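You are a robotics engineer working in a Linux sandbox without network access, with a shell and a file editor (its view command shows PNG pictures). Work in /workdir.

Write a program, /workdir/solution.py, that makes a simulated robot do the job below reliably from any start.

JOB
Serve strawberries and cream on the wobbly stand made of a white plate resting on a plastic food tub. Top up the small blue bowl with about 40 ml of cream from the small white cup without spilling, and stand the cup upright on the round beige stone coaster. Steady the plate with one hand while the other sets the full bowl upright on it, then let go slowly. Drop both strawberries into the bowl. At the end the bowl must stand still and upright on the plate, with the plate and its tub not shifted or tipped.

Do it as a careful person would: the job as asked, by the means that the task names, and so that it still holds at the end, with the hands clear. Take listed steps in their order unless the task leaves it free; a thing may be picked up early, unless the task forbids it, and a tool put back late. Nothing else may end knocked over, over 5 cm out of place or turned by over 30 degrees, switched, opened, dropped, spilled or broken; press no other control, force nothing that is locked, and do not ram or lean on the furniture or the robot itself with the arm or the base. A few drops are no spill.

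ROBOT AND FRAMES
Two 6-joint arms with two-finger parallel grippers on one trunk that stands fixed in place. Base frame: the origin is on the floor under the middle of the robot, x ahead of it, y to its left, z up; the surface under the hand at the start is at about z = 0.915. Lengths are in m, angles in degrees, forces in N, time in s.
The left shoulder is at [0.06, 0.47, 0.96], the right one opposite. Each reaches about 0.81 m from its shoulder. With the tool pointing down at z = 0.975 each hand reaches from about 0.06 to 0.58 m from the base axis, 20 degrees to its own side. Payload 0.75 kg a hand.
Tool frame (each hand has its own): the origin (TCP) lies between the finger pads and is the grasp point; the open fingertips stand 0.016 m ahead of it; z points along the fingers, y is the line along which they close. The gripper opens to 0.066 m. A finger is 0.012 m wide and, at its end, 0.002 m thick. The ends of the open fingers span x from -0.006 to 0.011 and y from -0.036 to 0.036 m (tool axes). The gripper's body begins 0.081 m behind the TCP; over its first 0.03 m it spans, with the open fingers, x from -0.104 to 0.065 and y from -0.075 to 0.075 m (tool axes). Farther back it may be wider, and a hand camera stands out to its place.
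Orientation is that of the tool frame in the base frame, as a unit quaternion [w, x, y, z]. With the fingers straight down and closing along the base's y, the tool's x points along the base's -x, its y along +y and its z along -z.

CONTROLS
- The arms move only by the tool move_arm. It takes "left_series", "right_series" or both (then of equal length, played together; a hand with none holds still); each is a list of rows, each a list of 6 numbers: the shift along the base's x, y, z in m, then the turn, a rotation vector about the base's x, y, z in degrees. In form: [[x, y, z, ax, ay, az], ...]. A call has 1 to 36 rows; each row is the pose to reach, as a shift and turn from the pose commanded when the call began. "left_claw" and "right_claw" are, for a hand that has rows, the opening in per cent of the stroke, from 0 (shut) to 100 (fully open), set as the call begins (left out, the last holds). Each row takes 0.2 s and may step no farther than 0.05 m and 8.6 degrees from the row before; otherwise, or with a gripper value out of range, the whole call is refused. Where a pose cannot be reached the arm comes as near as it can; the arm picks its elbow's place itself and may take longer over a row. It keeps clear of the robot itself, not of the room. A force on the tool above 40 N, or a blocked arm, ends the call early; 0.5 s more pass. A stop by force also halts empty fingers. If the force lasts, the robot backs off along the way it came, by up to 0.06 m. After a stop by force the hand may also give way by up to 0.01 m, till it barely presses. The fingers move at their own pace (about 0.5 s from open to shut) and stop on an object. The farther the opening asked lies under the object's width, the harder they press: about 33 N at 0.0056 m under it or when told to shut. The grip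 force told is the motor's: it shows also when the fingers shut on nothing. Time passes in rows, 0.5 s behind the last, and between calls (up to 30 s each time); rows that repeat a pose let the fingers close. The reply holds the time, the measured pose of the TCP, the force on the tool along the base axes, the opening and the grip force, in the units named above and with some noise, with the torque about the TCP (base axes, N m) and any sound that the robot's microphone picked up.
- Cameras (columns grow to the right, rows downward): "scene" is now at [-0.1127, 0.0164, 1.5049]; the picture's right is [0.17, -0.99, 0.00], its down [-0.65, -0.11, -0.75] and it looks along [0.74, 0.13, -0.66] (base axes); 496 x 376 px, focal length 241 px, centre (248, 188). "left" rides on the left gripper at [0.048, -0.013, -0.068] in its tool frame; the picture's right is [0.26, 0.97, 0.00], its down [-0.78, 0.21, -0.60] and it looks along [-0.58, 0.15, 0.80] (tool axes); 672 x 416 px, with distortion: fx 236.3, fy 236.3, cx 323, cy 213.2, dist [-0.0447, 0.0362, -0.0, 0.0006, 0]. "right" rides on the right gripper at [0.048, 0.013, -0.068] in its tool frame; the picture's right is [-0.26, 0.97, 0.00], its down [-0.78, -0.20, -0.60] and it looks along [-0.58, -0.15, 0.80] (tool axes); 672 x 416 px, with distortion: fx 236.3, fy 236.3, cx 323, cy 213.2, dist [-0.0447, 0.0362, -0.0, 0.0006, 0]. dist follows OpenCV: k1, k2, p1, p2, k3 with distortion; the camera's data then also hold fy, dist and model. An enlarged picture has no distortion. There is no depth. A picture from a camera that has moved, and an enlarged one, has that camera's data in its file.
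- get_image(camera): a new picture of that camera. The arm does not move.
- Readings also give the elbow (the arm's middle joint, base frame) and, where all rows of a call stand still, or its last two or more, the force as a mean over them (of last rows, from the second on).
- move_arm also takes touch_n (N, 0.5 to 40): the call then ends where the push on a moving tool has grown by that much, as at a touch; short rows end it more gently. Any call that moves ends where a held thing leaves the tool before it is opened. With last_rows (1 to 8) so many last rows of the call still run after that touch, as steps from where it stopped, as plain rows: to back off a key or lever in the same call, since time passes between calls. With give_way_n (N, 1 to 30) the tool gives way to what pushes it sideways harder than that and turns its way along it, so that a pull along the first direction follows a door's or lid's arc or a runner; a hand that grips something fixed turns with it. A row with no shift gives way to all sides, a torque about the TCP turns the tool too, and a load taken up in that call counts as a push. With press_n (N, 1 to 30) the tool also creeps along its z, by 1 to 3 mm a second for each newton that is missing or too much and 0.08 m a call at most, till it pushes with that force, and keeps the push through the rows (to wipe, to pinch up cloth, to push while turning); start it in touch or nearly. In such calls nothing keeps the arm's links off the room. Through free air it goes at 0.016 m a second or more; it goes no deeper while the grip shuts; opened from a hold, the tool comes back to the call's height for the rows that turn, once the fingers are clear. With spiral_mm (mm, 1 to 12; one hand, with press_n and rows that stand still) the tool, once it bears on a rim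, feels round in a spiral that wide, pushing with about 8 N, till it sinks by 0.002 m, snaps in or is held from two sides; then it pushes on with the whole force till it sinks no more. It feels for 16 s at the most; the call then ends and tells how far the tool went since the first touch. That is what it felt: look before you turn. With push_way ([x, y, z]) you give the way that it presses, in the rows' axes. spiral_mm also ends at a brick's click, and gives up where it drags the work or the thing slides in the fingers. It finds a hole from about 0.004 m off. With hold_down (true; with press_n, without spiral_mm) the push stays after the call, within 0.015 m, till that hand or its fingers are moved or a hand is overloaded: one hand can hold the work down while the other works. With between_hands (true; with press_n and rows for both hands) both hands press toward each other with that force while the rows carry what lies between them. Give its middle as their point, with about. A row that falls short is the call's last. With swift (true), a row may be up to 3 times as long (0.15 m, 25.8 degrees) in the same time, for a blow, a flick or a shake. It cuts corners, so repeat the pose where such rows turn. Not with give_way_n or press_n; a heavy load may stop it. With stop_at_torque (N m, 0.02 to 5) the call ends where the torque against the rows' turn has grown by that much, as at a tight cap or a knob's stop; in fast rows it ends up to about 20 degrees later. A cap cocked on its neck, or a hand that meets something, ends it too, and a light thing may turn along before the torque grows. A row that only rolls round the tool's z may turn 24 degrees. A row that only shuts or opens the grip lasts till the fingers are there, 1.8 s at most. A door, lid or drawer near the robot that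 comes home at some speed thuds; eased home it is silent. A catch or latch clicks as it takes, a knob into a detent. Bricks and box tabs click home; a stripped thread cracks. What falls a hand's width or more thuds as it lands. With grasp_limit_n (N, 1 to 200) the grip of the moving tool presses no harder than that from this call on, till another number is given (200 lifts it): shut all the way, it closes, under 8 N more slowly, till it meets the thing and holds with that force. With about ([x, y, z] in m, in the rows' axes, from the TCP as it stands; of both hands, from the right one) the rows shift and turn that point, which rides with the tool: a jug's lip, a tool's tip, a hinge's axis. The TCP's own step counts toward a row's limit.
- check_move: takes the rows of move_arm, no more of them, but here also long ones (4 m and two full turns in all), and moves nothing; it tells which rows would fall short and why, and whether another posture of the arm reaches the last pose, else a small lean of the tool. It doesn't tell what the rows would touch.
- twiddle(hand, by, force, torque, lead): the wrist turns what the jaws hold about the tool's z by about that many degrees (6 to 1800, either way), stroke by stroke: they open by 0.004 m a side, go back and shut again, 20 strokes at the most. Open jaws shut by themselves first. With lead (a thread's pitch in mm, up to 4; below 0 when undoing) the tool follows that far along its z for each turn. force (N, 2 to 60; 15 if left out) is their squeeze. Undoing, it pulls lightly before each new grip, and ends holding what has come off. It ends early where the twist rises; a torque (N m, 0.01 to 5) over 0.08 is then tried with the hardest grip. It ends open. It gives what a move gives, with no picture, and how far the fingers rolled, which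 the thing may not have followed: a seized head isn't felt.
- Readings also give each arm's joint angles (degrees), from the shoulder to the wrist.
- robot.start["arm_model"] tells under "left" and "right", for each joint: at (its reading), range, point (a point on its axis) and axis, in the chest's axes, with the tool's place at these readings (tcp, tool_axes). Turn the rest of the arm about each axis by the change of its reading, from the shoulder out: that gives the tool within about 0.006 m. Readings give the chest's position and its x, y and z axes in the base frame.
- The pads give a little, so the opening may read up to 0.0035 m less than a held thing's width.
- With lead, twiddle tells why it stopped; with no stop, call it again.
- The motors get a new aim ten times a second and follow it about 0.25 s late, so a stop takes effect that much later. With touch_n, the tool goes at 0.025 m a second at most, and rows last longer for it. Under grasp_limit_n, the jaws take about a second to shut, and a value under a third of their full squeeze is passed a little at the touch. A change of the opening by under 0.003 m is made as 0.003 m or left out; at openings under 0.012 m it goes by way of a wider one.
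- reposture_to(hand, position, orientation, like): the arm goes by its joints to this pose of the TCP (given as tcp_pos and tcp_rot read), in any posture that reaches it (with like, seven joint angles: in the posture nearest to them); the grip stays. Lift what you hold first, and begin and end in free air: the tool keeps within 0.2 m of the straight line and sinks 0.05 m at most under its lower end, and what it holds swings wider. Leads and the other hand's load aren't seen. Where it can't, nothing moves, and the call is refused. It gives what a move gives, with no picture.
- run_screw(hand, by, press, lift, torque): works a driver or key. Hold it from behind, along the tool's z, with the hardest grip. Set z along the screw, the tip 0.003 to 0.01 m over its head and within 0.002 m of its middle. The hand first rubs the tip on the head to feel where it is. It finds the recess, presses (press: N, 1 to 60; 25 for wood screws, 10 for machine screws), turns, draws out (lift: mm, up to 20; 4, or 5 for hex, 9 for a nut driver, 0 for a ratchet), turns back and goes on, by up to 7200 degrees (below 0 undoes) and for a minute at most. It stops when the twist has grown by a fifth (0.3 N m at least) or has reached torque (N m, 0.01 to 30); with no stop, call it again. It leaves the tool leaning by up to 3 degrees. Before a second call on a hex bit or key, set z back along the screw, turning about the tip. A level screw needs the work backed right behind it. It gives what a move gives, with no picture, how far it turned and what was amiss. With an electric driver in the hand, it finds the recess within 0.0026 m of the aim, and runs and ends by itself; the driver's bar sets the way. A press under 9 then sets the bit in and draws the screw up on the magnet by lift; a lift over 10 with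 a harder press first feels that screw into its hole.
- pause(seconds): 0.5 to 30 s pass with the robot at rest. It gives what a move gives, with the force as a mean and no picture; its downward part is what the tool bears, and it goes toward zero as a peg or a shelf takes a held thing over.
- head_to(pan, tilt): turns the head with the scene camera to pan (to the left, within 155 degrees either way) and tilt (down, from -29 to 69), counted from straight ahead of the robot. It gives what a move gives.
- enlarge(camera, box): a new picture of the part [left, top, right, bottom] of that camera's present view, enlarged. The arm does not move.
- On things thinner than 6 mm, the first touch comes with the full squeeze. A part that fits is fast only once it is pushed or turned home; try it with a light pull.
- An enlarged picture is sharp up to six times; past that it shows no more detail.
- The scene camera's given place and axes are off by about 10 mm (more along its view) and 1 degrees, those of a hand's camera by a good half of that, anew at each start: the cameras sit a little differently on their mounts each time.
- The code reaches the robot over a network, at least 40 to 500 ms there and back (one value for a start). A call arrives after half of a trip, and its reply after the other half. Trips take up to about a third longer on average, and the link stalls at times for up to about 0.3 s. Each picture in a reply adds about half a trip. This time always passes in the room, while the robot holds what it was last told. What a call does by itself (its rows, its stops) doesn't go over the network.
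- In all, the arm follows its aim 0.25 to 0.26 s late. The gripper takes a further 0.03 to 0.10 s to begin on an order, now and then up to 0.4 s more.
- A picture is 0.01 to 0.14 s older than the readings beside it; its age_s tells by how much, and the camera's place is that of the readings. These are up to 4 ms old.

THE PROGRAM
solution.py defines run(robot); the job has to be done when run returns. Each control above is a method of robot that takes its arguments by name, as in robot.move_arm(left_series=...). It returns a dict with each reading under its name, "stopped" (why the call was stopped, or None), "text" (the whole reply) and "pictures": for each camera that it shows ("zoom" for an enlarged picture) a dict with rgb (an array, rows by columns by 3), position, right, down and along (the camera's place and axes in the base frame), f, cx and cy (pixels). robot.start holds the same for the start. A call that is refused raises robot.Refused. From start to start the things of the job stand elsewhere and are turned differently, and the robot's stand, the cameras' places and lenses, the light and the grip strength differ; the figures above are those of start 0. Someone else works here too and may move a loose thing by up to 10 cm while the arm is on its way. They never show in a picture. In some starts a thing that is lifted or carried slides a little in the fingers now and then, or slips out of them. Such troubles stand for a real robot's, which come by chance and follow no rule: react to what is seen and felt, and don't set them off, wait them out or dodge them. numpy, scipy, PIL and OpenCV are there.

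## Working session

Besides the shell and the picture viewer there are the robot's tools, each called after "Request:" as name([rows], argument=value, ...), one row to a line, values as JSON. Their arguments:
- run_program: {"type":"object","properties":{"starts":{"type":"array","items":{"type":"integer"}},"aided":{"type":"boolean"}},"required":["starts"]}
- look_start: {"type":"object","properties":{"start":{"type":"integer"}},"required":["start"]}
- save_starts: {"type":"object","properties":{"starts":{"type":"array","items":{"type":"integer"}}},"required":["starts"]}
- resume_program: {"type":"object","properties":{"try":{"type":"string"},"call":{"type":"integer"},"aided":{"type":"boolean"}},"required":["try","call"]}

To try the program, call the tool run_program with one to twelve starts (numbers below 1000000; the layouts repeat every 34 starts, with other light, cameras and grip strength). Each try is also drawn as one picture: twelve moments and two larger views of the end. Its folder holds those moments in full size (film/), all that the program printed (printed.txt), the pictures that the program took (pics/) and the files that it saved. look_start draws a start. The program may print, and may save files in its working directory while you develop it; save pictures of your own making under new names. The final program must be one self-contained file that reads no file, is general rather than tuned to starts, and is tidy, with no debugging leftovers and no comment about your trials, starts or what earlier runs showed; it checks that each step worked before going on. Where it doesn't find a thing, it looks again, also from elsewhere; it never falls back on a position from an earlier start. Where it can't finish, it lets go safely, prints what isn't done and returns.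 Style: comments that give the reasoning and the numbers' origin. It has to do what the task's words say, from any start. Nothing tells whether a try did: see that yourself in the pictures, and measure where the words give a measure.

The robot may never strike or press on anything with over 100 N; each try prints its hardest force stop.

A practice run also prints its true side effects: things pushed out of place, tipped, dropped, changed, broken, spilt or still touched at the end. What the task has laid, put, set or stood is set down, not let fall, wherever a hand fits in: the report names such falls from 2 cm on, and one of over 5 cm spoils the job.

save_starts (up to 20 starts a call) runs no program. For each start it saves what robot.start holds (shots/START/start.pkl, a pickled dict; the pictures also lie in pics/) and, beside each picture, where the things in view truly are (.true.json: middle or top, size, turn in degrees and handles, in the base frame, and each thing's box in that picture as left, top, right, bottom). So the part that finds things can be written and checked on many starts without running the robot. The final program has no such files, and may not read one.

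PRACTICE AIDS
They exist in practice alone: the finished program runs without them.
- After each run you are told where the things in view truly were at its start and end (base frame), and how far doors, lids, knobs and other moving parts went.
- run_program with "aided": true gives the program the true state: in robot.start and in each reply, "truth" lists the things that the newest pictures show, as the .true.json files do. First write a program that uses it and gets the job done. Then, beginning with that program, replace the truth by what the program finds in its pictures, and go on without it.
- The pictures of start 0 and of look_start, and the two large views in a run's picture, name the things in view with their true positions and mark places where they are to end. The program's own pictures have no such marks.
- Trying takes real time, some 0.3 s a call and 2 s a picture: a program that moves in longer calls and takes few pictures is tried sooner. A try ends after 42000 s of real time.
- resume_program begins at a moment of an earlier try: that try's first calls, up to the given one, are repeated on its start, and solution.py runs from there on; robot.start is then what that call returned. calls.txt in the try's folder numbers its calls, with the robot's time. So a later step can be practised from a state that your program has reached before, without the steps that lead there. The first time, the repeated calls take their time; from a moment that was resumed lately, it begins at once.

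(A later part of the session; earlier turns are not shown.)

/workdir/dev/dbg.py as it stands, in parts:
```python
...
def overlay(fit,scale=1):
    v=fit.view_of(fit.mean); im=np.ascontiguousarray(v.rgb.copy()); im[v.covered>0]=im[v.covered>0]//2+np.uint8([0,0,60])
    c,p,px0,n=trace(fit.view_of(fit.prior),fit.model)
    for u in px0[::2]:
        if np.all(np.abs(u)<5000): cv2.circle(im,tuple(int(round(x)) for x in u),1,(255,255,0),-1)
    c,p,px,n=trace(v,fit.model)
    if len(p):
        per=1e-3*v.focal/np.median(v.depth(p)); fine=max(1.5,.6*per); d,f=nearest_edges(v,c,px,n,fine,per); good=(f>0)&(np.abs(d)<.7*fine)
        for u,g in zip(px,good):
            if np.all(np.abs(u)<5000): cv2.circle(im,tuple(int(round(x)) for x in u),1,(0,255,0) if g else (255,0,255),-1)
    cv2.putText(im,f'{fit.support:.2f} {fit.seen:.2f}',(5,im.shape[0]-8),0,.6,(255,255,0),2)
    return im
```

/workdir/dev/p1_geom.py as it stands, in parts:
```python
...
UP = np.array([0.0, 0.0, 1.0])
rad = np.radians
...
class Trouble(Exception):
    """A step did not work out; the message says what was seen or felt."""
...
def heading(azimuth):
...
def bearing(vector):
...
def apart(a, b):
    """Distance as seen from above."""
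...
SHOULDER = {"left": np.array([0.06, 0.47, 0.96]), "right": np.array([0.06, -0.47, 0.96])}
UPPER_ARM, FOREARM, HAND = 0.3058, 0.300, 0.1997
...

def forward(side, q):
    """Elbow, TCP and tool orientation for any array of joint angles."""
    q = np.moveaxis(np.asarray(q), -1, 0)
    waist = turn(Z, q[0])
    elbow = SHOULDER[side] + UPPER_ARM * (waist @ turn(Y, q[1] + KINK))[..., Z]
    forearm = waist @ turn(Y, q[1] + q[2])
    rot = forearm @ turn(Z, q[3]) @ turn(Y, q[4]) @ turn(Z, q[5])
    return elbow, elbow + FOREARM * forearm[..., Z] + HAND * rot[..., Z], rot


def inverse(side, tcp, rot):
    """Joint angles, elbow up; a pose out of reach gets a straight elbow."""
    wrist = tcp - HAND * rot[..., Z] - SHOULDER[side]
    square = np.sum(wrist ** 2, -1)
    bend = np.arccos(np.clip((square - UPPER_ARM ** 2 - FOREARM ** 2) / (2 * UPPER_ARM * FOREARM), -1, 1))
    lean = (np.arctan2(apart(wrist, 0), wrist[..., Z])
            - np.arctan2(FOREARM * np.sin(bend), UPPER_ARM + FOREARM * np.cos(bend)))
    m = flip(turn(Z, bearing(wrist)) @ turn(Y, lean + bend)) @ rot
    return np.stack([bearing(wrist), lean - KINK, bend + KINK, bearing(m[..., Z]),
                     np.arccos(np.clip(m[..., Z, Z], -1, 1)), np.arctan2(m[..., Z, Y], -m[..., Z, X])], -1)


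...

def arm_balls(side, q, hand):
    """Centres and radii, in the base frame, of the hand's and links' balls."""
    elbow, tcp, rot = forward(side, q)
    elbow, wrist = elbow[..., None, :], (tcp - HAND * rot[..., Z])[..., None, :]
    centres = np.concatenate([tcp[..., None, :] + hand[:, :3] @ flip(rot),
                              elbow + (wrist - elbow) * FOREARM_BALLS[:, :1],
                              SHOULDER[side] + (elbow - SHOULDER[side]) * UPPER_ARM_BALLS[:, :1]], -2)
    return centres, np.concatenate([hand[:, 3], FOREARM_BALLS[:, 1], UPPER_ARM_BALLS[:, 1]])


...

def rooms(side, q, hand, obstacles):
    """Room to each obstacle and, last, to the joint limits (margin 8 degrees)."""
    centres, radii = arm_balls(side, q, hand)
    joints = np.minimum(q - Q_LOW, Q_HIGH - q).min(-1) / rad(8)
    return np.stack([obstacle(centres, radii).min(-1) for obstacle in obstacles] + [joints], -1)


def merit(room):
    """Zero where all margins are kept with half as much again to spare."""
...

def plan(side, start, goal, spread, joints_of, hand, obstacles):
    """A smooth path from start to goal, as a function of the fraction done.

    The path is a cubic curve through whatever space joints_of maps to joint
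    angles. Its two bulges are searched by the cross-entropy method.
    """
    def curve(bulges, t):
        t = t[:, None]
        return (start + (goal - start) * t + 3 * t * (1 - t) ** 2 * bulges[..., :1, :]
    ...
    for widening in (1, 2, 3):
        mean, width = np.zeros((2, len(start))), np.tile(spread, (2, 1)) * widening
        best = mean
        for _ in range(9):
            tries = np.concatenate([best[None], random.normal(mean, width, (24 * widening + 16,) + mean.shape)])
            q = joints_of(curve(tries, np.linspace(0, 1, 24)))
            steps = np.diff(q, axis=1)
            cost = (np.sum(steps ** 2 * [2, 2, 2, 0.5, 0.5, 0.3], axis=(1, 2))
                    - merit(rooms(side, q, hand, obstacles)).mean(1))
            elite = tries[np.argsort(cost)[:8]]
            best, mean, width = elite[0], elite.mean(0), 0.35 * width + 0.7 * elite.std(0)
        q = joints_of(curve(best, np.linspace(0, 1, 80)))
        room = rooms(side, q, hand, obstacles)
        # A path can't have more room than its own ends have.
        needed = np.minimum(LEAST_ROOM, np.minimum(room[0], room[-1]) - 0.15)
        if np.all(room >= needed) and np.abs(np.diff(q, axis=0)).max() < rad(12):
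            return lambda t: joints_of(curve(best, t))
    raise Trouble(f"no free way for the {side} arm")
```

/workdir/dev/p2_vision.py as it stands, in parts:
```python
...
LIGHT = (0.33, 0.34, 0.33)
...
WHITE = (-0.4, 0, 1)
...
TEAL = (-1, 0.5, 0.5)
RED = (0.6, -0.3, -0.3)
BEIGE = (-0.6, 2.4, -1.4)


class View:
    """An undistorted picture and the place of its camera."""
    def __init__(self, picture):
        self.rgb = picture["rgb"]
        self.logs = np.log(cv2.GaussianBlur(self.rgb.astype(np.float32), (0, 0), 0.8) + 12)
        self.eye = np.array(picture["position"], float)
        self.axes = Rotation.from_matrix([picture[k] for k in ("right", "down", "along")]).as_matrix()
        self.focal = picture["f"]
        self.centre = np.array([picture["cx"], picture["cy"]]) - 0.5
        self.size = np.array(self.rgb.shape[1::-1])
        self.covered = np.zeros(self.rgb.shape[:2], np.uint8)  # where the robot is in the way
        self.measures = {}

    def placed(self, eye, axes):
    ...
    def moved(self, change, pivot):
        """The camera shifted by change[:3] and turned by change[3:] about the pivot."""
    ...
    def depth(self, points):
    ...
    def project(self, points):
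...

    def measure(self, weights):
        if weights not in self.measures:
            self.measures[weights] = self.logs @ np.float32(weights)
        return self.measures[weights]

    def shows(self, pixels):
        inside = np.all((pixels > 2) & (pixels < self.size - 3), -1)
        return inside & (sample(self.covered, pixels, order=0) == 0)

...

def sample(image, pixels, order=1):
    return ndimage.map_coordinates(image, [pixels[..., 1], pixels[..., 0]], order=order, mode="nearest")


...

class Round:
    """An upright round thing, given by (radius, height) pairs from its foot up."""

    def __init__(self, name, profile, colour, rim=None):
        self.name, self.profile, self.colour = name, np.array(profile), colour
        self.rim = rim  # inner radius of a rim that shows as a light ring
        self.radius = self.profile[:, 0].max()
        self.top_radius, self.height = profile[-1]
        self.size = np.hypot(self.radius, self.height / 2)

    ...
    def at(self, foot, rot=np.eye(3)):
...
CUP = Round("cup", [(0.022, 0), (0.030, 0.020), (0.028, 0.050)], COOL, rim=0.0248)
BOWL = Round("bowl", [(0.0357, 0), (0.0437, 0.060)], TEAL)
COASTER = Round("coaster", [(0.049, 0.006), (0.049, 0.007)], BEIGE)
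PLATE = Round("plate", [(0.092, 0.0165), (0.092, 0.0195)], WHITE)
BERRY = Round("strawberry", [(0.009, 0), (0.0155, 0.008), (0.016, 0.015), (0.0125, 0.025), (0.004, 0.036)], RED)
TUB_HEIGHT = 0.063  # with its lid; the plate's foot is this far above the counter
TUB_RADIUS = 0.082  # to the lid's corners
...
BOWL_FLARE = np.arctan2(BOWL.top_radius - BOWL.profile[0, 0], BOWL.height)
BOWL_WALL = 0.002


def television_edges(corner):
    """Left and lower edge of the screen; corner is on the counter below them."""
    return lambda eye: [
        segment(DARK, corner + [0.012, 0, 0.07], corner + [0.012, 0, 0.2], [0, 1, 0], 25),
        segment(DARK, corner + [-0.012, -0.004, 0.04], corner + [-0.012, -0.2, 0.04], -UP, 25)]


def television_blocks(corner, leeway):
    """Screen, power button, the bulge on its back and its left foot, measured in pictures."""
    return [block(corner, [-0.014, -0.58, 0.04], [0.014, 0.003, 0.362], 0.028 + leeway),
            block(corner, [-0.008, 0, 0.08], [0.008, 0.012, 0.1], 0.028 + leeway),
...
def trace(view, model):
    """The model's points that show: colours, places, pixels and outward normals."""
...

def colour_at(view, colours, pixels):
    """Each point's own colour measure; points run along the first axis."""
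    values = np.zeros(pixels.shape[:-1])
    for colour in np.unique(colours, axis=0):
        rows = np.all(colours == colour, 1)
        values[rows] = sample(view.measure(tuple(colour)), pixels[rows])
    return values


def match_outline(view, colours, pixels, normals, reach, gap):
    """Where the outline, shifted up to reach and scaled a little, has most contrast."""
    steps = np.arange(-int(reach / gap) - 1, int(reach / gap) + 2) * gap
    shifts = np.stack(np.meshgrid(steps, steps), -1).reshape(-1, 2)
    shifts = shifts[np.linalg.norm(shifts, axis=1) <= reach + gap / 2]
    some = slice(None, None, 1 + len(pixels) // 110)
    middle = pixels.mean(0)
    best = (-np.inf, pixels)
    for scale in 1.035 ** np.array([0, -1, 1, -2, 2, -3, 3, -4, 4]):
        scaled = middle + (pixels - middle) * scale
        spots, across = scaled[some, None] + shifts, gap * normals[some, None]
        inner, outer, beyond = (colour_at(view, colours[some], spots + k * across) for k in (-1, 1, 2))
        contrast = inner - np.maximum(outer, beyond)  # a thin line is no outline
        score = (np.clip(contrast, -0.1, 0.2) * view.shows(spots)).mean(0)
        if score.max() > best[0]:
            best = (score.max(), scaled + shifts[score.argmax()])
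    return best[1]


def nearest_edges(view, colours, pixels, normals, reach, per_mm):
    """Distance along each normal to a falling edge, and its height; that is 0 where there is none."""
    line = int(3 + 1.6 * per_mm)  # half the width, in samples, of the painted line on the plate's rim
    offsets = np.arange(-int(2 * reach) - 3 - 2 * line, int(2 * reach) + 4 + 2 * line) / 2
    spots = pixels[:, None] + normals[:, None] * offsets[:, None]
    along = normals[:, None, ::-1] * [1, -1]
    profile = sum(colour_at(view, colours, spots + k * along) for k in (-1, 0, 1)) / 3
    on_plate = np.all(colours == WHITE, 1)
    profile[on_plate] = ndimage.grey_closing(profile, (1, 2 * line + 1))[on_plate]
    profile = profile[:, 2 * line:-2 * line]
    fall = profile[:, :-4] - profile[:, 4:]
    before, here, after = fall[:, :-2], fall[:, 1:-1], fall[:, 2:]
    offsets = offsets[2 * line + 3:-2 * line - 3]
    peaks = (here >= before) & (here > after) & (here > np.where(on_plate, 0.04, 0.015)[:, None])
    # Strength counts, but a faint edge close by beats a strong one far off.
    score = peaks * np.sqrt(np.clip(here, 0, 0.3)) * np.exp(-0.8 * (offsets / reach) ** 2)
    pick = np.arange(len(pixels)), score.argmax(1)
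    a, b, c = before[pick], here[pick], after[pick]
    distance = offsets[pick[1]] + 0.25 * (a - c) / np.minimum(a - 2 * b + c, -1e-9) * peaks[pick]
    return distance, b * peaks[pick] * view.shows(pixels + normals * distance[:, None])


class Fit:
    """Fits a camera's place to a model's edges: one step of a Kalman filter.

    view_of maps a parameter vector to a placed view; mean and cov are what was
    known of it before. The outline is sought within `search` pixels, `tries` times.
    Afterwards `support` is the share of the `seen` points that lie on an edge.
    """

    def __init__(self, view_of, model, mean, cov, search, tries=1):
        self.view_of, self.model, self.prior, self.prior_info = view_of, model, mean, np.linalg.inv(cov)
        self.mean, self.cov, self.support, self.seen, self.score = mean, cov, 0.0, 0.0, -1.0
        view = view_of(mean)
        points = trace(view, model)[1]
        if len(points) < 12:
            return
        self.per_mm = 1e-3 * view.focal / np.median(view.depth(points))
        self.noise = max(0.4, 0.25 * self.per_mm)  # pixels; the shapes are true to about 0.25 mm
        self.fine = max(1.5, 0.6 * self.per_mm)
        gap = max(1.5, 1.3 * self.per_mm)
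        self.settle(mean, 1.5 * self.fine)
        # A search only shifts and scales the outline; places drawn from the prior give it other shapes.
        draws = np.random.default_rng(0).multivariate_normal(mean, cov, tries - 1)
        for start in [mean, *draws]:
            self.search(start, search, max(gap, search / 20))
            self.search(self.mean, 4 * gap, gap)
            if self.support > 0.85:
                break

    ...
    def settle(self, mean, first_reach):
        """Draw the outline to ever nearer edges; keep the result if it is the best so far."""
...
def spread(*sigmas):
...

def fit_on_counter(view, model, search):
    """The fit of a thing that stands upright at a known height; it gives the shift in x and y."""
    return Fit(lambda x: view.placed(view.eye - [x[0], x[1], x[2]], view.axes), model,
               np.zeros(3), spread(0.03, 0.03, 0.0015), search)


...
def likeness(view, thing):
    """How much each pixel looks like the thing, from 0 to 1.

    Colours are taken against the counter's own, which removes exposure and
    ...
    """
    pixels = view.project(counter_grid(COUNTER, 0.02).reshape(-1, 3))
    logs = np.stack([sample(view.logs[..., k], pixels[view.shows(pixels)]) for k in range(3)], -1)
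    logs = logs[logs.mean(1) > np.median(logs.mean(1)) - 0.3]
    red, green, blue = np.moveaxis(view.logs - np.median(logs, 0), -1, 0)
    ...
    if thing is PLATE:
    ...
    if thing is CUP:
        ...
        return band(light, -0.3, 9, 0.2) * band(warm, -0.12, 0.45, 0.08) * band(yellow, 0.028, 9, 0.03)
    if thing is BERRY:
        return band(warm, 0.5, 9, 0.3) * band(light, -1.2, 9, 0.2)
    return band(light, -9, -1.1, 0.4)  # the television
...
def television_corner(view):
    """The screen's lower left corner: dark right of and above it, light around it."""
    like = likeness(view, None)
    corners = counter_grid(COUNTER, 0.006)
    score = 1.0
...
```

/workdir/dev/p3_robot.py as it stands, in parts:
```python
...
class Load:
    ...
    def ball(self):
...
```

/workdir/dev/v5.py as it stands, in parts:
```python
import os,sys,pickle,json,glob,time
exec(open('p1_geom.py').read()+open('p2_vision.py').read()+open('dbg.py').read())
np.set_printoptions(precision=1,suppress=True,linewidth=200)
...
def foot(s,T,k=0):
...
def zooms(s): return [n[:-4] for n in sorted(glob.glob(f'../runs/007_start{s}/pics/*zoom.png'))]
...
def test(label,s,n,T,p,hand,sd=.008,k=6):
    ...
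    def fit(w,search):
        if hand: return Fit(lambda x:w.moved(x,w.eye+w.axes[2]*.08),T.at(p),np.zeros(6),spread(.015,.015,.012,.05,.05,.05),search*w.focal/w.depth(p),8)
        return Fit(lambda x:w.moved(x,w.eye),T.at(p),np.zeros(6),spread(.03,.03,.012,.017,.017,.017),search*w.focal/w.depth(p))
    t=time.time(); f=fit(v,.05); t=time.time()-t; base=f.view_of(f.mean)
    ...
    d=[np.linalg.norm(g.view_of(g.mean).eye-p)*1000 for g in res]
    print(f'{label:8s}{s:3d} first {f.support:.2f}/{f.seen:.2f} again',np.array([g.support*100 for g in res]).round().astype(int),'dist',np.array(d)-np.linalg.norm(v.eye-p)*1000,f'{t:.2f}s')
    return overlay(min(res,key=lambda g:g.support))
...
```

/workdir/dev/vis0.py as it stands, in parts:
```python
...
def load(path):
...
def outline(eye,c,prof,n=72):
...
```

```bash
cd /workdir/dev; mkdir -p old; cp p[1-5]_*.py wrap.py old/
python3 - <<'E'
import re
s=open('p1_geom.py').read()
for a,b in [("def forward(side, q):","def forward(shoulder, q):"),("elbow = SHOULDER[side] + UPPER_ARM","elbow = shoulder + UPPER_ARM"),
 ("def inverse(side, tcp, rot):","def inverse(shoulder, tcp, rot):"),("rot[..., Z] - SHOULDER[side]","rot[..., Z] - shoulder"),
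 ("def arm_balls(side, q, hand):","def arm_balls(shoulder, q, hand):"),("elbow, tcp, rot = forward(side, q)","elbow, tcp, rot = forward(shoulder, q)"),
 ("SHOULDER[side] + (elbow - SHOULDER[side]) *","shoulder + (elbow - shoulder) *"),
 ("def rooms(side, q,","def rooms(shoulder, q,"),("arm_balls(side, q, hand)\n","arm_balls(shoulder, q, hand)\n"),
 ("def plan(side, start","def plan(shoulder, start"),("merit(rooms(side, q","merit(rooms(shoulder, q"),("room = rooms(side, q","room = rooms(shoulder, q"),
 ('raise Trouble(f"no free way for the {side} arm")','raise Trouble("there is no free way for the arm")')]:
    assert a in s,a; s=s.replace(a,b)
open('p1_geom.py','w').write(s)

s=open('p2_vision.py').read()
def rep(a,b):
    global s
    assert a in s,a; s=s.replace(a,b)
rep("BEIGE = (-0.6, 2.4, -1.4)\n","BEIGE = (-0.6, 2.4, -1.4)\nANY = (0, 0, 0)  # stands for a change of any kind, where the background is unknown\n")
rep("        self.measures = {}\n","")
rep('''    def measure(self, weights):
        if weights not in self.measures:
            self.measures[weights] = self.logs @ np.float32(weights)
        return self.measures[weights]

''','')
rep("sample(self.covered, pixels, order=0) == 0","sample(self.covered, pixels) == 0")
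rep('''def sample(image, pixels, order=1):
    return ndimage.map_coordinates(image, [pixels[..., 1], pixels[..., 0]], order=order, mode="nearest")
''','''def sample(image, pixels):
    """The image's values at any array of pixel places."""
    places = np.clip(pixels, -1, 1e4).astype(np.float32).reshape(len(pixels), -1, 2)
    values = cv2.remap(image, places, None, cv2.INTER_LINEAR, borderMode=cv2.BORDER_REPLICATE)
    return values.reshape(pixels.shape[:-1] + image.shape[2:])
''')
rep('''    def __init__(self, name, profile, colour, rim=None):
        self.name, self.profile, self.colour = name, np.array(profile), colour
''','''    def __init__(self, name, profile, colour, rim=None, rough=ROUGH):
        self.name, self.profile, self.colour, self.rough = name, np.array(profile), colour, rough
''')
rep('''class Round:
''','''ROUGH = 0.00025  # how far a true outline strays from its model, unless a shape says more


class Round:
''')
rep('''BERRY = Round("strawberry", [(0.009, 0), (0.0155, 0.008), (0.016, 0.015), (0.0125, 0.025), (0.004, 0.036)], RED)
''','''BERRY = Round("strawberry", [(0.010, 0), (0.0162, 0.006), (0.0155, 0.017), (0.0035, 0.036)], RED, rough=0.0009)
# One that has slipped from the fingers may lie any way round, so it counts as a rough ball.
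FALLEN_BERRY = Round("strawberry", [(0.007, 0), (0.0155, 0.008), (0.0155, 0.020), (0.007, 0.029)], RED, rough=0.0017)
''')
rep('''BOWL = Round("bowl", [(0.0357, 0), (0.0437, 0.060)], TEAL)''','''BOWL = Round("bowl", [(0.0357, 0), (0.0437, 0.060)], TEAL, rough=0.00035)''')
rep('''COASTER = Round("coaster", [(0.049, 0.006), (0.049, 0.007)], BEIGE)''','''COASTER = Round("coaster", [(0.049, 0.006), (0.049, 0.007)], BEIGE, rough=0.0004)''')
rep('''PLATE = Round("plate", [(0.092, 0.0165), (0.092, 0.0195)], WHITE)''','''PLATE = Round("plate", [(0.092, 0.0165), (0.092, 0.0195)], WHITE, rough=0.00035)''')
rep(s[s.index("def colour_at("):s.index("def match_outline")],'''def step(colours, inner, outer):
    """How far each point's own colour measure falls from inner to outer; points run along the first axis."""
    fall = inner - outer
    return np.where(colours.any(1)[:, None], np.einsum("pc,pkc->pk", colours, fall),
                    np.sqrt(np.mean(fall ** 2, -1)))


''')
rep('''        inner, outer, beyond = (colour_at(view, colours[some], spots + k * across) for k in (-1, 1, 2))
        contrast = inner - np.maximum(outer, beyond)  # a thin line is no outline
''','''        inner, outer, beyond = (sample(view.logs, spots + k * across) for k in (-1, 1, 2))
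        # The step must last beyond the edge: a thin line is no outline.
        contrast = np.minimum(step(colours[some], inner, outer), step(colours[some], inner, beyond))
''')
rep("sum(colour_at(view, colours, spots + k * along) for k in (-1, 0, 1)) / 3","sum(sample(view.logs, spots + k * along) for k in (-1, 0, 1)) / 3")
rep("    profile[on_plate] = ndimage.grey_closing(profile, (1, 2 * line + 1))[on_plate]\n","    if on_plate.all():\n        profile = ndimage.grey_closing(profile, (1, 2 * line + 1, 1))\n")
rep("    on_plate = np.all(colours == WHITE, 1)\n    if on_plate.all():\n","    on_plate = np.all(colours == WHITE)\n    if on_plate:\n")
rep("np.where(on_plate, 0.04, 0.015)[:, None])","(0.04 if on_plate else 0.015))")
rep("fall = profile[:, :-4] - profile[:, 4:]","fall = step(colours, profile[:, :-4], profile[:, 4:])")
rep("def __init__(self, view_of, model, mean, cov, search, tries=1):","def __init__(self, view_of, model, mean, cov, search, rough=ROUGH, tries=1):")
rep('''        self.noise = max(0.4, 0.25 * self.per_mm)  # pixels; the shapes are true to about 0.25 mm
        self.fine = max(1.5, 0.6 * self.per_mm)
        gap = max(1.5, 1.3 * self.per_mm)
        self.settle(mean, 1.5 * self.fine)
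''','''        self.noise = max(0.6, 1000 * rough * self.per_mm)  # in pixels
        self.fine = 2.4 * self.noise
        gap = max(1.3 * self.per_mm, self.fine)
        self.settle(mean, 1.5 * self.fine)
        self.score_unmoved = self.score
''')
rep("self.mean, self.cov, self.support, self.seen, self.score = mean, cov, 0.0, 0.0, -1.0","self.mean, self.cov = mean, cov\n        self.support = self.seen = self.score = self.score_unmoved = 0.0")
rep('''        points = trace(view, model)[1]
        if len(points) < 12:
            return
''','''        _, points, pixels, _ = trace(view, model)
        if len(points) < 12:
            return
        self.seen = view.shows(pixels).mean()
''')
rep('''    Afterwards `support` is the share of the `seen` points that lie on an edge.
''','''    Afterwards `support` is the share of the `seen` points that lie on an edge;
    `score` also weighs how strong these edges are.
''')
rep('''def fit_on_counter(view, model, search):
    """The fit of a thing that stands upright at a known height; it gives the shift in x and y."""
    return Fit(lambda x: view.placed(view.eye - [x[0], x[1], x[2]], view.axes), model,
               np.zeros(3), spread(0.03, 0.03, 0.0015), search)
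''','''def fit_standing(view, model, search, rough=ROUGH):
    """The fit of a thing that stands upright at a known height; it gives the thing's shift."""
    return Fit(lambda x: view.placed(view.eye - x, view.axes), model, np.zeros(3), spread(0.03, 0.03, 0.002),
               search, rough)


def cream_level(view, foot, inside):
    """Height of the cream's edge on a vessel's far wall, or None where that is hidden.

    The cream is lighter than either vessel's wall. The median along the wall
    is not misled by drops that cling to it.
    """
    rim_radius, rim_height = inside[-1]
    heights = np.arange(0.005, rim_height - 0.003, 0.00025)
    angles = bearing(foot - view.eye) + rad(np.linspace(-45, 45, 31))
    wall = foot + heading(angles)[:, None] * inner_radius(inside, heights)[:, None] + UP * heights[:, None]
    at_rim = wall + (view.eye - wall) * ((rim_height - heights) / (view.eye[Z] - foot[Z] - heights))[:, None]
    pixels = view.project(wall)
    shown = view.shows(pixels) & (apart(at_rim, foot) < rim_radius - 0.001)
    light = np.ma.masked_array(sample(view.logs, pixels) @ LIGHT, ~shown)
    fall = light[:, :-8] - light[:, 8:]
    fall = np.ma.median(fall, 0).filled(0) * (fall.count(0) >= 10)
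    near = slice(max(fall.argmax() - 8, 0), fall.argmax() + 9)
    if fall.max() < 0.05 or not fall[near].all():
        return None
    return np.average(heights[4:-4][near], weights=np.maximum(fall[near] - fall.max() / 3, 0))
''')
rep('''BOWL_WALL = 0.002
''','''BOWL_WALL = 0.002
# The vessels' hollows, as (radius, height) pairs.
BOWL_INSIDE = BOWL.profile - [BOWL_WALL, 0]
CUP_INSIDE = np.array([(0.020, 0.003), (0.0268, 0.020), (CUP.rim, CUP.height)])


def inner_radius(inside, height):
    return np.interp(height, inside[:, 1], inside[:, 0])


def volume(inside, low, high):
    return np.pi * np.mean(inner_radius(inside, np.linspace(low, high, 50)) ** 2) * (high - low)
''')
rep("    logs = np.stack([sample(view.logs[..., k], pixels[view.shows(pixels)]) for k in range(3)], -1)\n","    logs = sample(view.logs, pixels)[view.shows(pixels)]\n")
rep("    if thing is BERRY:\n","    if thing in (BERRY, FALLEN_BERRY):\n")
rep("    like = likeness(view, None)\n","    like = likeness(view, None).astype(np.float32)\n")
open('p2_vision.py','w').write(s)
t=open('v5.py').read().replace("search*w.focal/w.depth(p),8)","search*w.focal/w.depth(p),T.rough,8)").replace("spread(.03,.03,.012,.017,.017,.017),search*w.focal/w.depth(p))","spread(.03,.03,.012,.017,.017,.017),search*w.focal/w.depth(p),T.rough)").replace("first {f.support:.2f}/{f.seen:.2f}","first {f.support:.2f}/{f.seen:.2f}/{f.score:.2f}")
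open('v5.py','w').write(t)
t=open('dbg.py').read().replace("fine=max(1.5,.6*per)","fine=getattr(fit,'fine',1.5)"); open('dbg.py','w').write(t)
E
python3 v5.py phab; cat > v8.py <<'E'
exec(open('v5.py').read().split("ims=[]; which")[0])
R='../runs/009_start16/pics/'
cases=[(s,zooms(s)[1],CUP,0) for s in (0,5,6,10,12,30)]+[(16,R+'014_zoom',CUP,0),(16,R+'070_zoom',CUP,1),(0,'../runs/006_start0/pics/007_zoom',CUP,1)]+[(s,zooms(s)[1],BOWL,0) for s in (0,5,6,10,12,30)]+[(16,n,BOWL,0) for n in(R+'013_zoom',R+'183_zoom','../runs/012_start16/pics/121_zoom','../runs/012_start16/pics/120_zoom','../runs/011_start16/pics/131_zoom')]
for s,n,T,hand in cases:
    v=View(vis0.load(n)); p=foot(s,T)
    f=Fit(lambda x:v.moved(x,v.eye),T.at(p),np.zeros(6),spread(.03,.03,.012,*[.05 if hand else .017]*3),.05*v.focal/v.depth(p),T.rough,4)
    I=CUP_INSIDE if T is CUP else BOWL_INSIDE
    l=cream_level(f.view_of(f.mean),p,I); print(s,T.name,round(f.support,2),l and round(l*1000,2),l and round(volume(I,.003,l)*1e6,1))
E
python3 v8.py
```

```text
plate     0 first 0.94/1.00/0.36 again [94 95 95 94 95 94] dist [8.6 8.3 8.2 8.4 8.3 8.4] 0.20s
plate     5 first 0.88/1.00/0.33 again [85 85 85 86 83 86] dist [21.4 21.2 21.1 21.2 21.9 21.2] 0.21s
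plate     6 first 0.95/1.00/0.37 again [94 93 94 92 94 93] dist [24.2 23.8 23.8 23.6 23.3 23.9] 0.20s
plate    10 first 0.95/1.00/0.37 again [93 95 94 93 95 94] dist [11.  11.4 11.1 10.9 11.1 11.2] 0.18s
plate    12 first 0.91/1.00/0.35 again [91 90 90 91 92 92] dist [ 9.5  9.8  9.7 10.6 10.4  9.7] 0.18s
plate    30 first 0.89/0.87/0.30 again [89 91 91 91 91 91] dist [-17.8 -18.  -18.  -18.1 -17.9 -18.1] 0.20s
plate    16 first 0.97/1.00/0.37 again [97 97 97 97 97 97] dist [11.7 11.8 11.7 11.4 12.1 11.7] 0.18s
plateH   16 first 0.93/0.69/0.25 again [91 91 91 93 93 91] dist [17.5 17.5 17.4 17.5 17.4 17.4] 0.20s
plateH   16 first 0.90/0.79/0.27 again [90 90 90 90 90 90] dist [27.6 27.7 27.7 27.7 27.8 27.7] 0.38s
cup       0 first 0.97/1.00/0.36 again [97 97 96] dist [3.9 4.1 4.6] 0.20s
bowl      0 first 0.92/1.00/0.34 again [91 91 91] dist [10.3  9.8 10.3] 0.15s
coaster   0 first 1.00/1.00/0.36 again [100 100 100] dist [10.7  9.1  8.8] 0.17s
cup       5 first 0.86/1.00/0.32 again [87 87 88] dist [12.2 12.6 12.8] 0.19s
bowl      5 first 0.84/1.00/0.31 again [85 85 82] dist [24.6 22.5 24.2] 0.15s
coaster   5 first 0.77/1.00/0.25 again [77 77 78] dist [23.6 26.9 26.6] 0.18s
cup       6 first 0.93/1.00/0.34 again [93 93 93] dist [16.6 17.1 16.5] 0.20s
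bowl      6 first 0.94/1.00/0.35 again [95 93 95] dist [24.5 23.7 24.5] 0.15s
coaster   6 first 0.72/1.00/0.24 again [72 72 72] dist [17.1 20.3 20.6] 0.19s
cup      10 first 0.90/1.00/0.34 again [90 89 89] dist [8.3 8.  8.5] 0.21s
bowl     10 first 0.98/1.00/0.37 again [98 98 98] dist [14.8 14.6 14.2] 0.16s
coaster  10 first 0.86/1.00/0.30 again [86 87 86] dist [14.4 14.  10.1] 0.20s
cup      12 first 0.99/1.00/0.37 again [99 99 99] dist [3.3 3.1 2.7] 0.20s
bowl     12 first 0.96/1.00/0.36 again [96 96 96] dist [11.9 13.  12.6] 0.13s
coaster  12 first 0.98/1.00/0.34 again [98 99 98] dist [10.9 10.4  9. ] 0.21s
cup      30 first 0.98/1.00/0.36 again [98 98 98] dist [-22.3 -22.  -22.4] 0.23s
bowl     30 first 0.95/1.00/0.36 again [95 95 95] dist [-15.2 -14.2 -15. ] 0.17s
coaster  30 first 1.00/1.00/0.35 again [100 100 100] dist [-13.  -13.2 -15.4] 0.20s
berryH    0 first 0.99/1.00/0.38 again [ 99 100  99] dist [ 9.5  9.6 10. ] 0.21s
berryH    5 first 1.00/1.00/0.37 again [100 100 100] dist [4.5 4.3 4.4] 0.22s
berryH    6 first 1.00/1.00/0.37 again [100 100 100] dist [20.2 20.  20.6] 0.19s
berryH   10 first 1.00/1.00/0.38 again [100 100 100] dist [-5.4 -5.5 -5.8] 0.19s
berryH   12 first 1.00/1.00/0.38 again [100 100 100] dist [-6.5 -6.2 -6.4] 0.19s
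berryH   30 first 1.00/1.00/0.37 again [100 100 100] dist [9.3 9.4 9.3] 0.22s
cupH     16 first 0.96/1.00/0.35 again [94 94 94 94 94 94] dist [16.9 16.9 16.9 16.9 16.8 16.9] 0.22s
cupH     16 first 0.96/1.00/0.34 again [93 93 95 94 94 95] dist [16.9 16.8 16.9 16.8 16.9 16.9] 0.24s
cupH     16 first 0.94/1.00/0.34 again [88 87 87 86 88 87] dist [16.6 16.6 16.6 16.6 16.6 16.6] 0.25s
cupH      0 first 0.86/1.00/0.28 again [86 86 86 85 86 85] dist [1.3 1.3 1.4 1.3 1.3 1.3] 0.26s
cupH      0 first 0.91/1.00/0.31 again [91 91 91 91 91 91] dist [0.2 0.1 0.1 0.1 0.1 0.1] 0.23s
bowlH     0 first 0.76/1.00/0.25 again [78 77 77 77 78 78] dist [1.8 1.9 1.7 1.9 1.8 1.7] 1.29s
0 cup 0.97 30.95 53.4
5 cup 0.86 30.55 52.5
6 cup 0.93 30.85 53.2
10 cup 0.9 31.02 53.5
12 cup 0.99 30.68 52.8
30 cup 0.98 30.65 52.7
16 cup 0.56 44.88 81.9
16 cup 0.96 30.63 52.7
0 cup 0.86 30.75 52.9
0 bowl 0.92 27.11 96.6
5 bowl 0.84 27.24 97.2
6 bowl 0.94 27.67 99.1
10 bowl 0.98 27.28 97.4
12 bowl 0.96 27.16 96.9
30 bowl 0.95 26.65 94.6
16 bowl 0.95 26.64 94.6
16 bowl 0.9 34.27 128.8
16 bowl 0.93 34.47 129.7
16 bowl 0.93 34.48 129.7
16 bowl 0.82 33.89 127.0
```

```bash
cd /workdir; ls -la dev dev/old; cat dev/build.sh dev/xb.sh
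```

```text
dev:
total 224
drwxr-xr-x 3 agent agent  4096 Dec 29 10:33 .
drwxr-xr-x 7 agent agent  4096 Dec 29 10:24 ..
-rwxr-xr-x 1 agent agent   241 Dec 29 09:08 build.sh
-rw-r--r-- 1 agent agent  1515 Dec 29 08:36 c1.py
-rw-r--r-- 1 agent agent   793 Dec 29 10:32 dbg.py
-rw-r--r-- 1 agent agent  3241 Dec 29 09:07 f1.py
-rw-r--r-- 1 agent agent  1341 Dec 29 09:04 f2.py
-rw-r--r-- 1 agent agent  3746 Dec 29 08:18 kin0.py
-rw-r--r-- 1 agent agent  1106 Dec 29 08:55 lay.py
-rw-r--r-- 1 agent agent   633 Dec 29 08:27 m1.py
-rw-r--r-- 1 agent agent   590 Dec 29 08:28 m2.pkl
-rw-r--r-- 1 agent agent  3739 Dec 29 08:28 m2.py
-rw-r--r-- 1 agent agent   906 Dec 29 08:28 m3.py
-rw-r--r-- 1 agent agent  1703 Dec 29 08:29 m4.py
-rw-r--r-- 1 agent agent  3662 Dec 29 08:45 m5.py
-rw-r--r-- 1 agent agent  1884 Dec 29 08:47 m6.py
drwxr-xr-x 2 agent agent  4096 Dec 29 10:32 old
-rw-r--r-- 1 agent agent  9827 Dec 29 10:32 p1_geom.py
-rw-r--r-- 1 agent agent 22193 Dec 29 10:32 p2_vision.py
-rw-r--r-- 1 agent agent 12188 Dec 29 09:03 p3_robot.py
-rw-r--r-- 1 agent agent  6644 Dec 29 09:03 p4_map.py
-rw-r--r-- 1 agent agent 18940 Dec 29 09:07 p5_job.py
-rw-r--r-- 1 agent agent  1134 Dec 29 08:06 t1.py
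-rw-r--r-- 1 agent agent  1450 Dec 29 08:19 t2.py
-rw-r--r-- 1 agent agent  1231 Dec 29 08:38 t3.py
-rw-r--r-- 1 agent agent   521 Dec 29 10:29 t4.py
-rw-r--r-- 1 agent agent  1055 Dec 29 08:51 v1.py
-rw-r--r-- 1 agent agent   868 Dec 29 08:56 v2.py
-rw-r--r-- 1 agent agent  1241 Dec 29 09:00 v3.py
-rw-r--r-- 1 agent agent  1536 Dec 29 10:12 v4.py
-rw-r--r-- 1 agent agent  2740 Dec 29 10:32 v5.py
-rw-r--r-- 1 agent agent   827 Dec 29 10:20 v6.py
-rw-r--r-- 1 agent agent  1290 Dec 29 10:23 v7.py
-rw-r--r-- 1 agent agent   827 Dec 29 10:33 v8.py
-rw-r--r-- 1 agent agent  4276 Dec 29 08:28 vis0.py
-rw-r--r-- 1 agent agent  5474 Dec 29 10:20 wrap.py
-rw-r--r-- 1 agent agent   859 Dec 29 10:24 x_play.py
-rw-r--r-- 1 agent agent  3672 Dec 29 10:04 x_pour.py
-rw-r--r-- 1 agent agent  3706 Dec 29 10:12 x_pour2.py
-rwxr-xr-x 1 agent agent   170 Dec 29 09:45 xb.sh

dev/old:
total 88
drwxr-xr-x 2 agent agent  4096 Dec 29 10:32 .
drwxr-xr-x 3 agent agent  4096 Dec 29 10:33 ..
-rw-r--r-- 1 agent agent  9814 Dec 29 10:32 p1_geom.py
-rw-r--r-- 1 agent agent 20012 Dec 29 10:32 p2_vision.py
-rw-r--r-- 1 agent agent 12188 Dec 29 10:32 p3_robot.py
-rw-r--r-- 1 agent agent  6644 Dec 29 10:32 p4_map.py
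-rw-r--r-- 1 agent agent 18940 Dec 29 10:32 p5_job.py
-rw-r--r-- 1 agent agent  5474 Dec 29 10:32 wrap.py
#!/bin/bash
# build.sh [final]
cd /workdir/dev
if [ "$1" = final ]; then cat p[1-5]_*.py > ../solution.py; else cat p[1-5]_*.py wrap.py > ../solution.py; fi
python3 -m py_compile ../solution.py && wc -l ../solution.py; rm -rf ../__pycache__
#!/bin/bash
# xb.sh experiment.py "PARAMS"
cd /workdir/dev; (cat p[1-5]_*.py $1; echo "$2") > ../solution.py; python3 -m py_compile ../solution.py; rm -rf ../__pycache__
```

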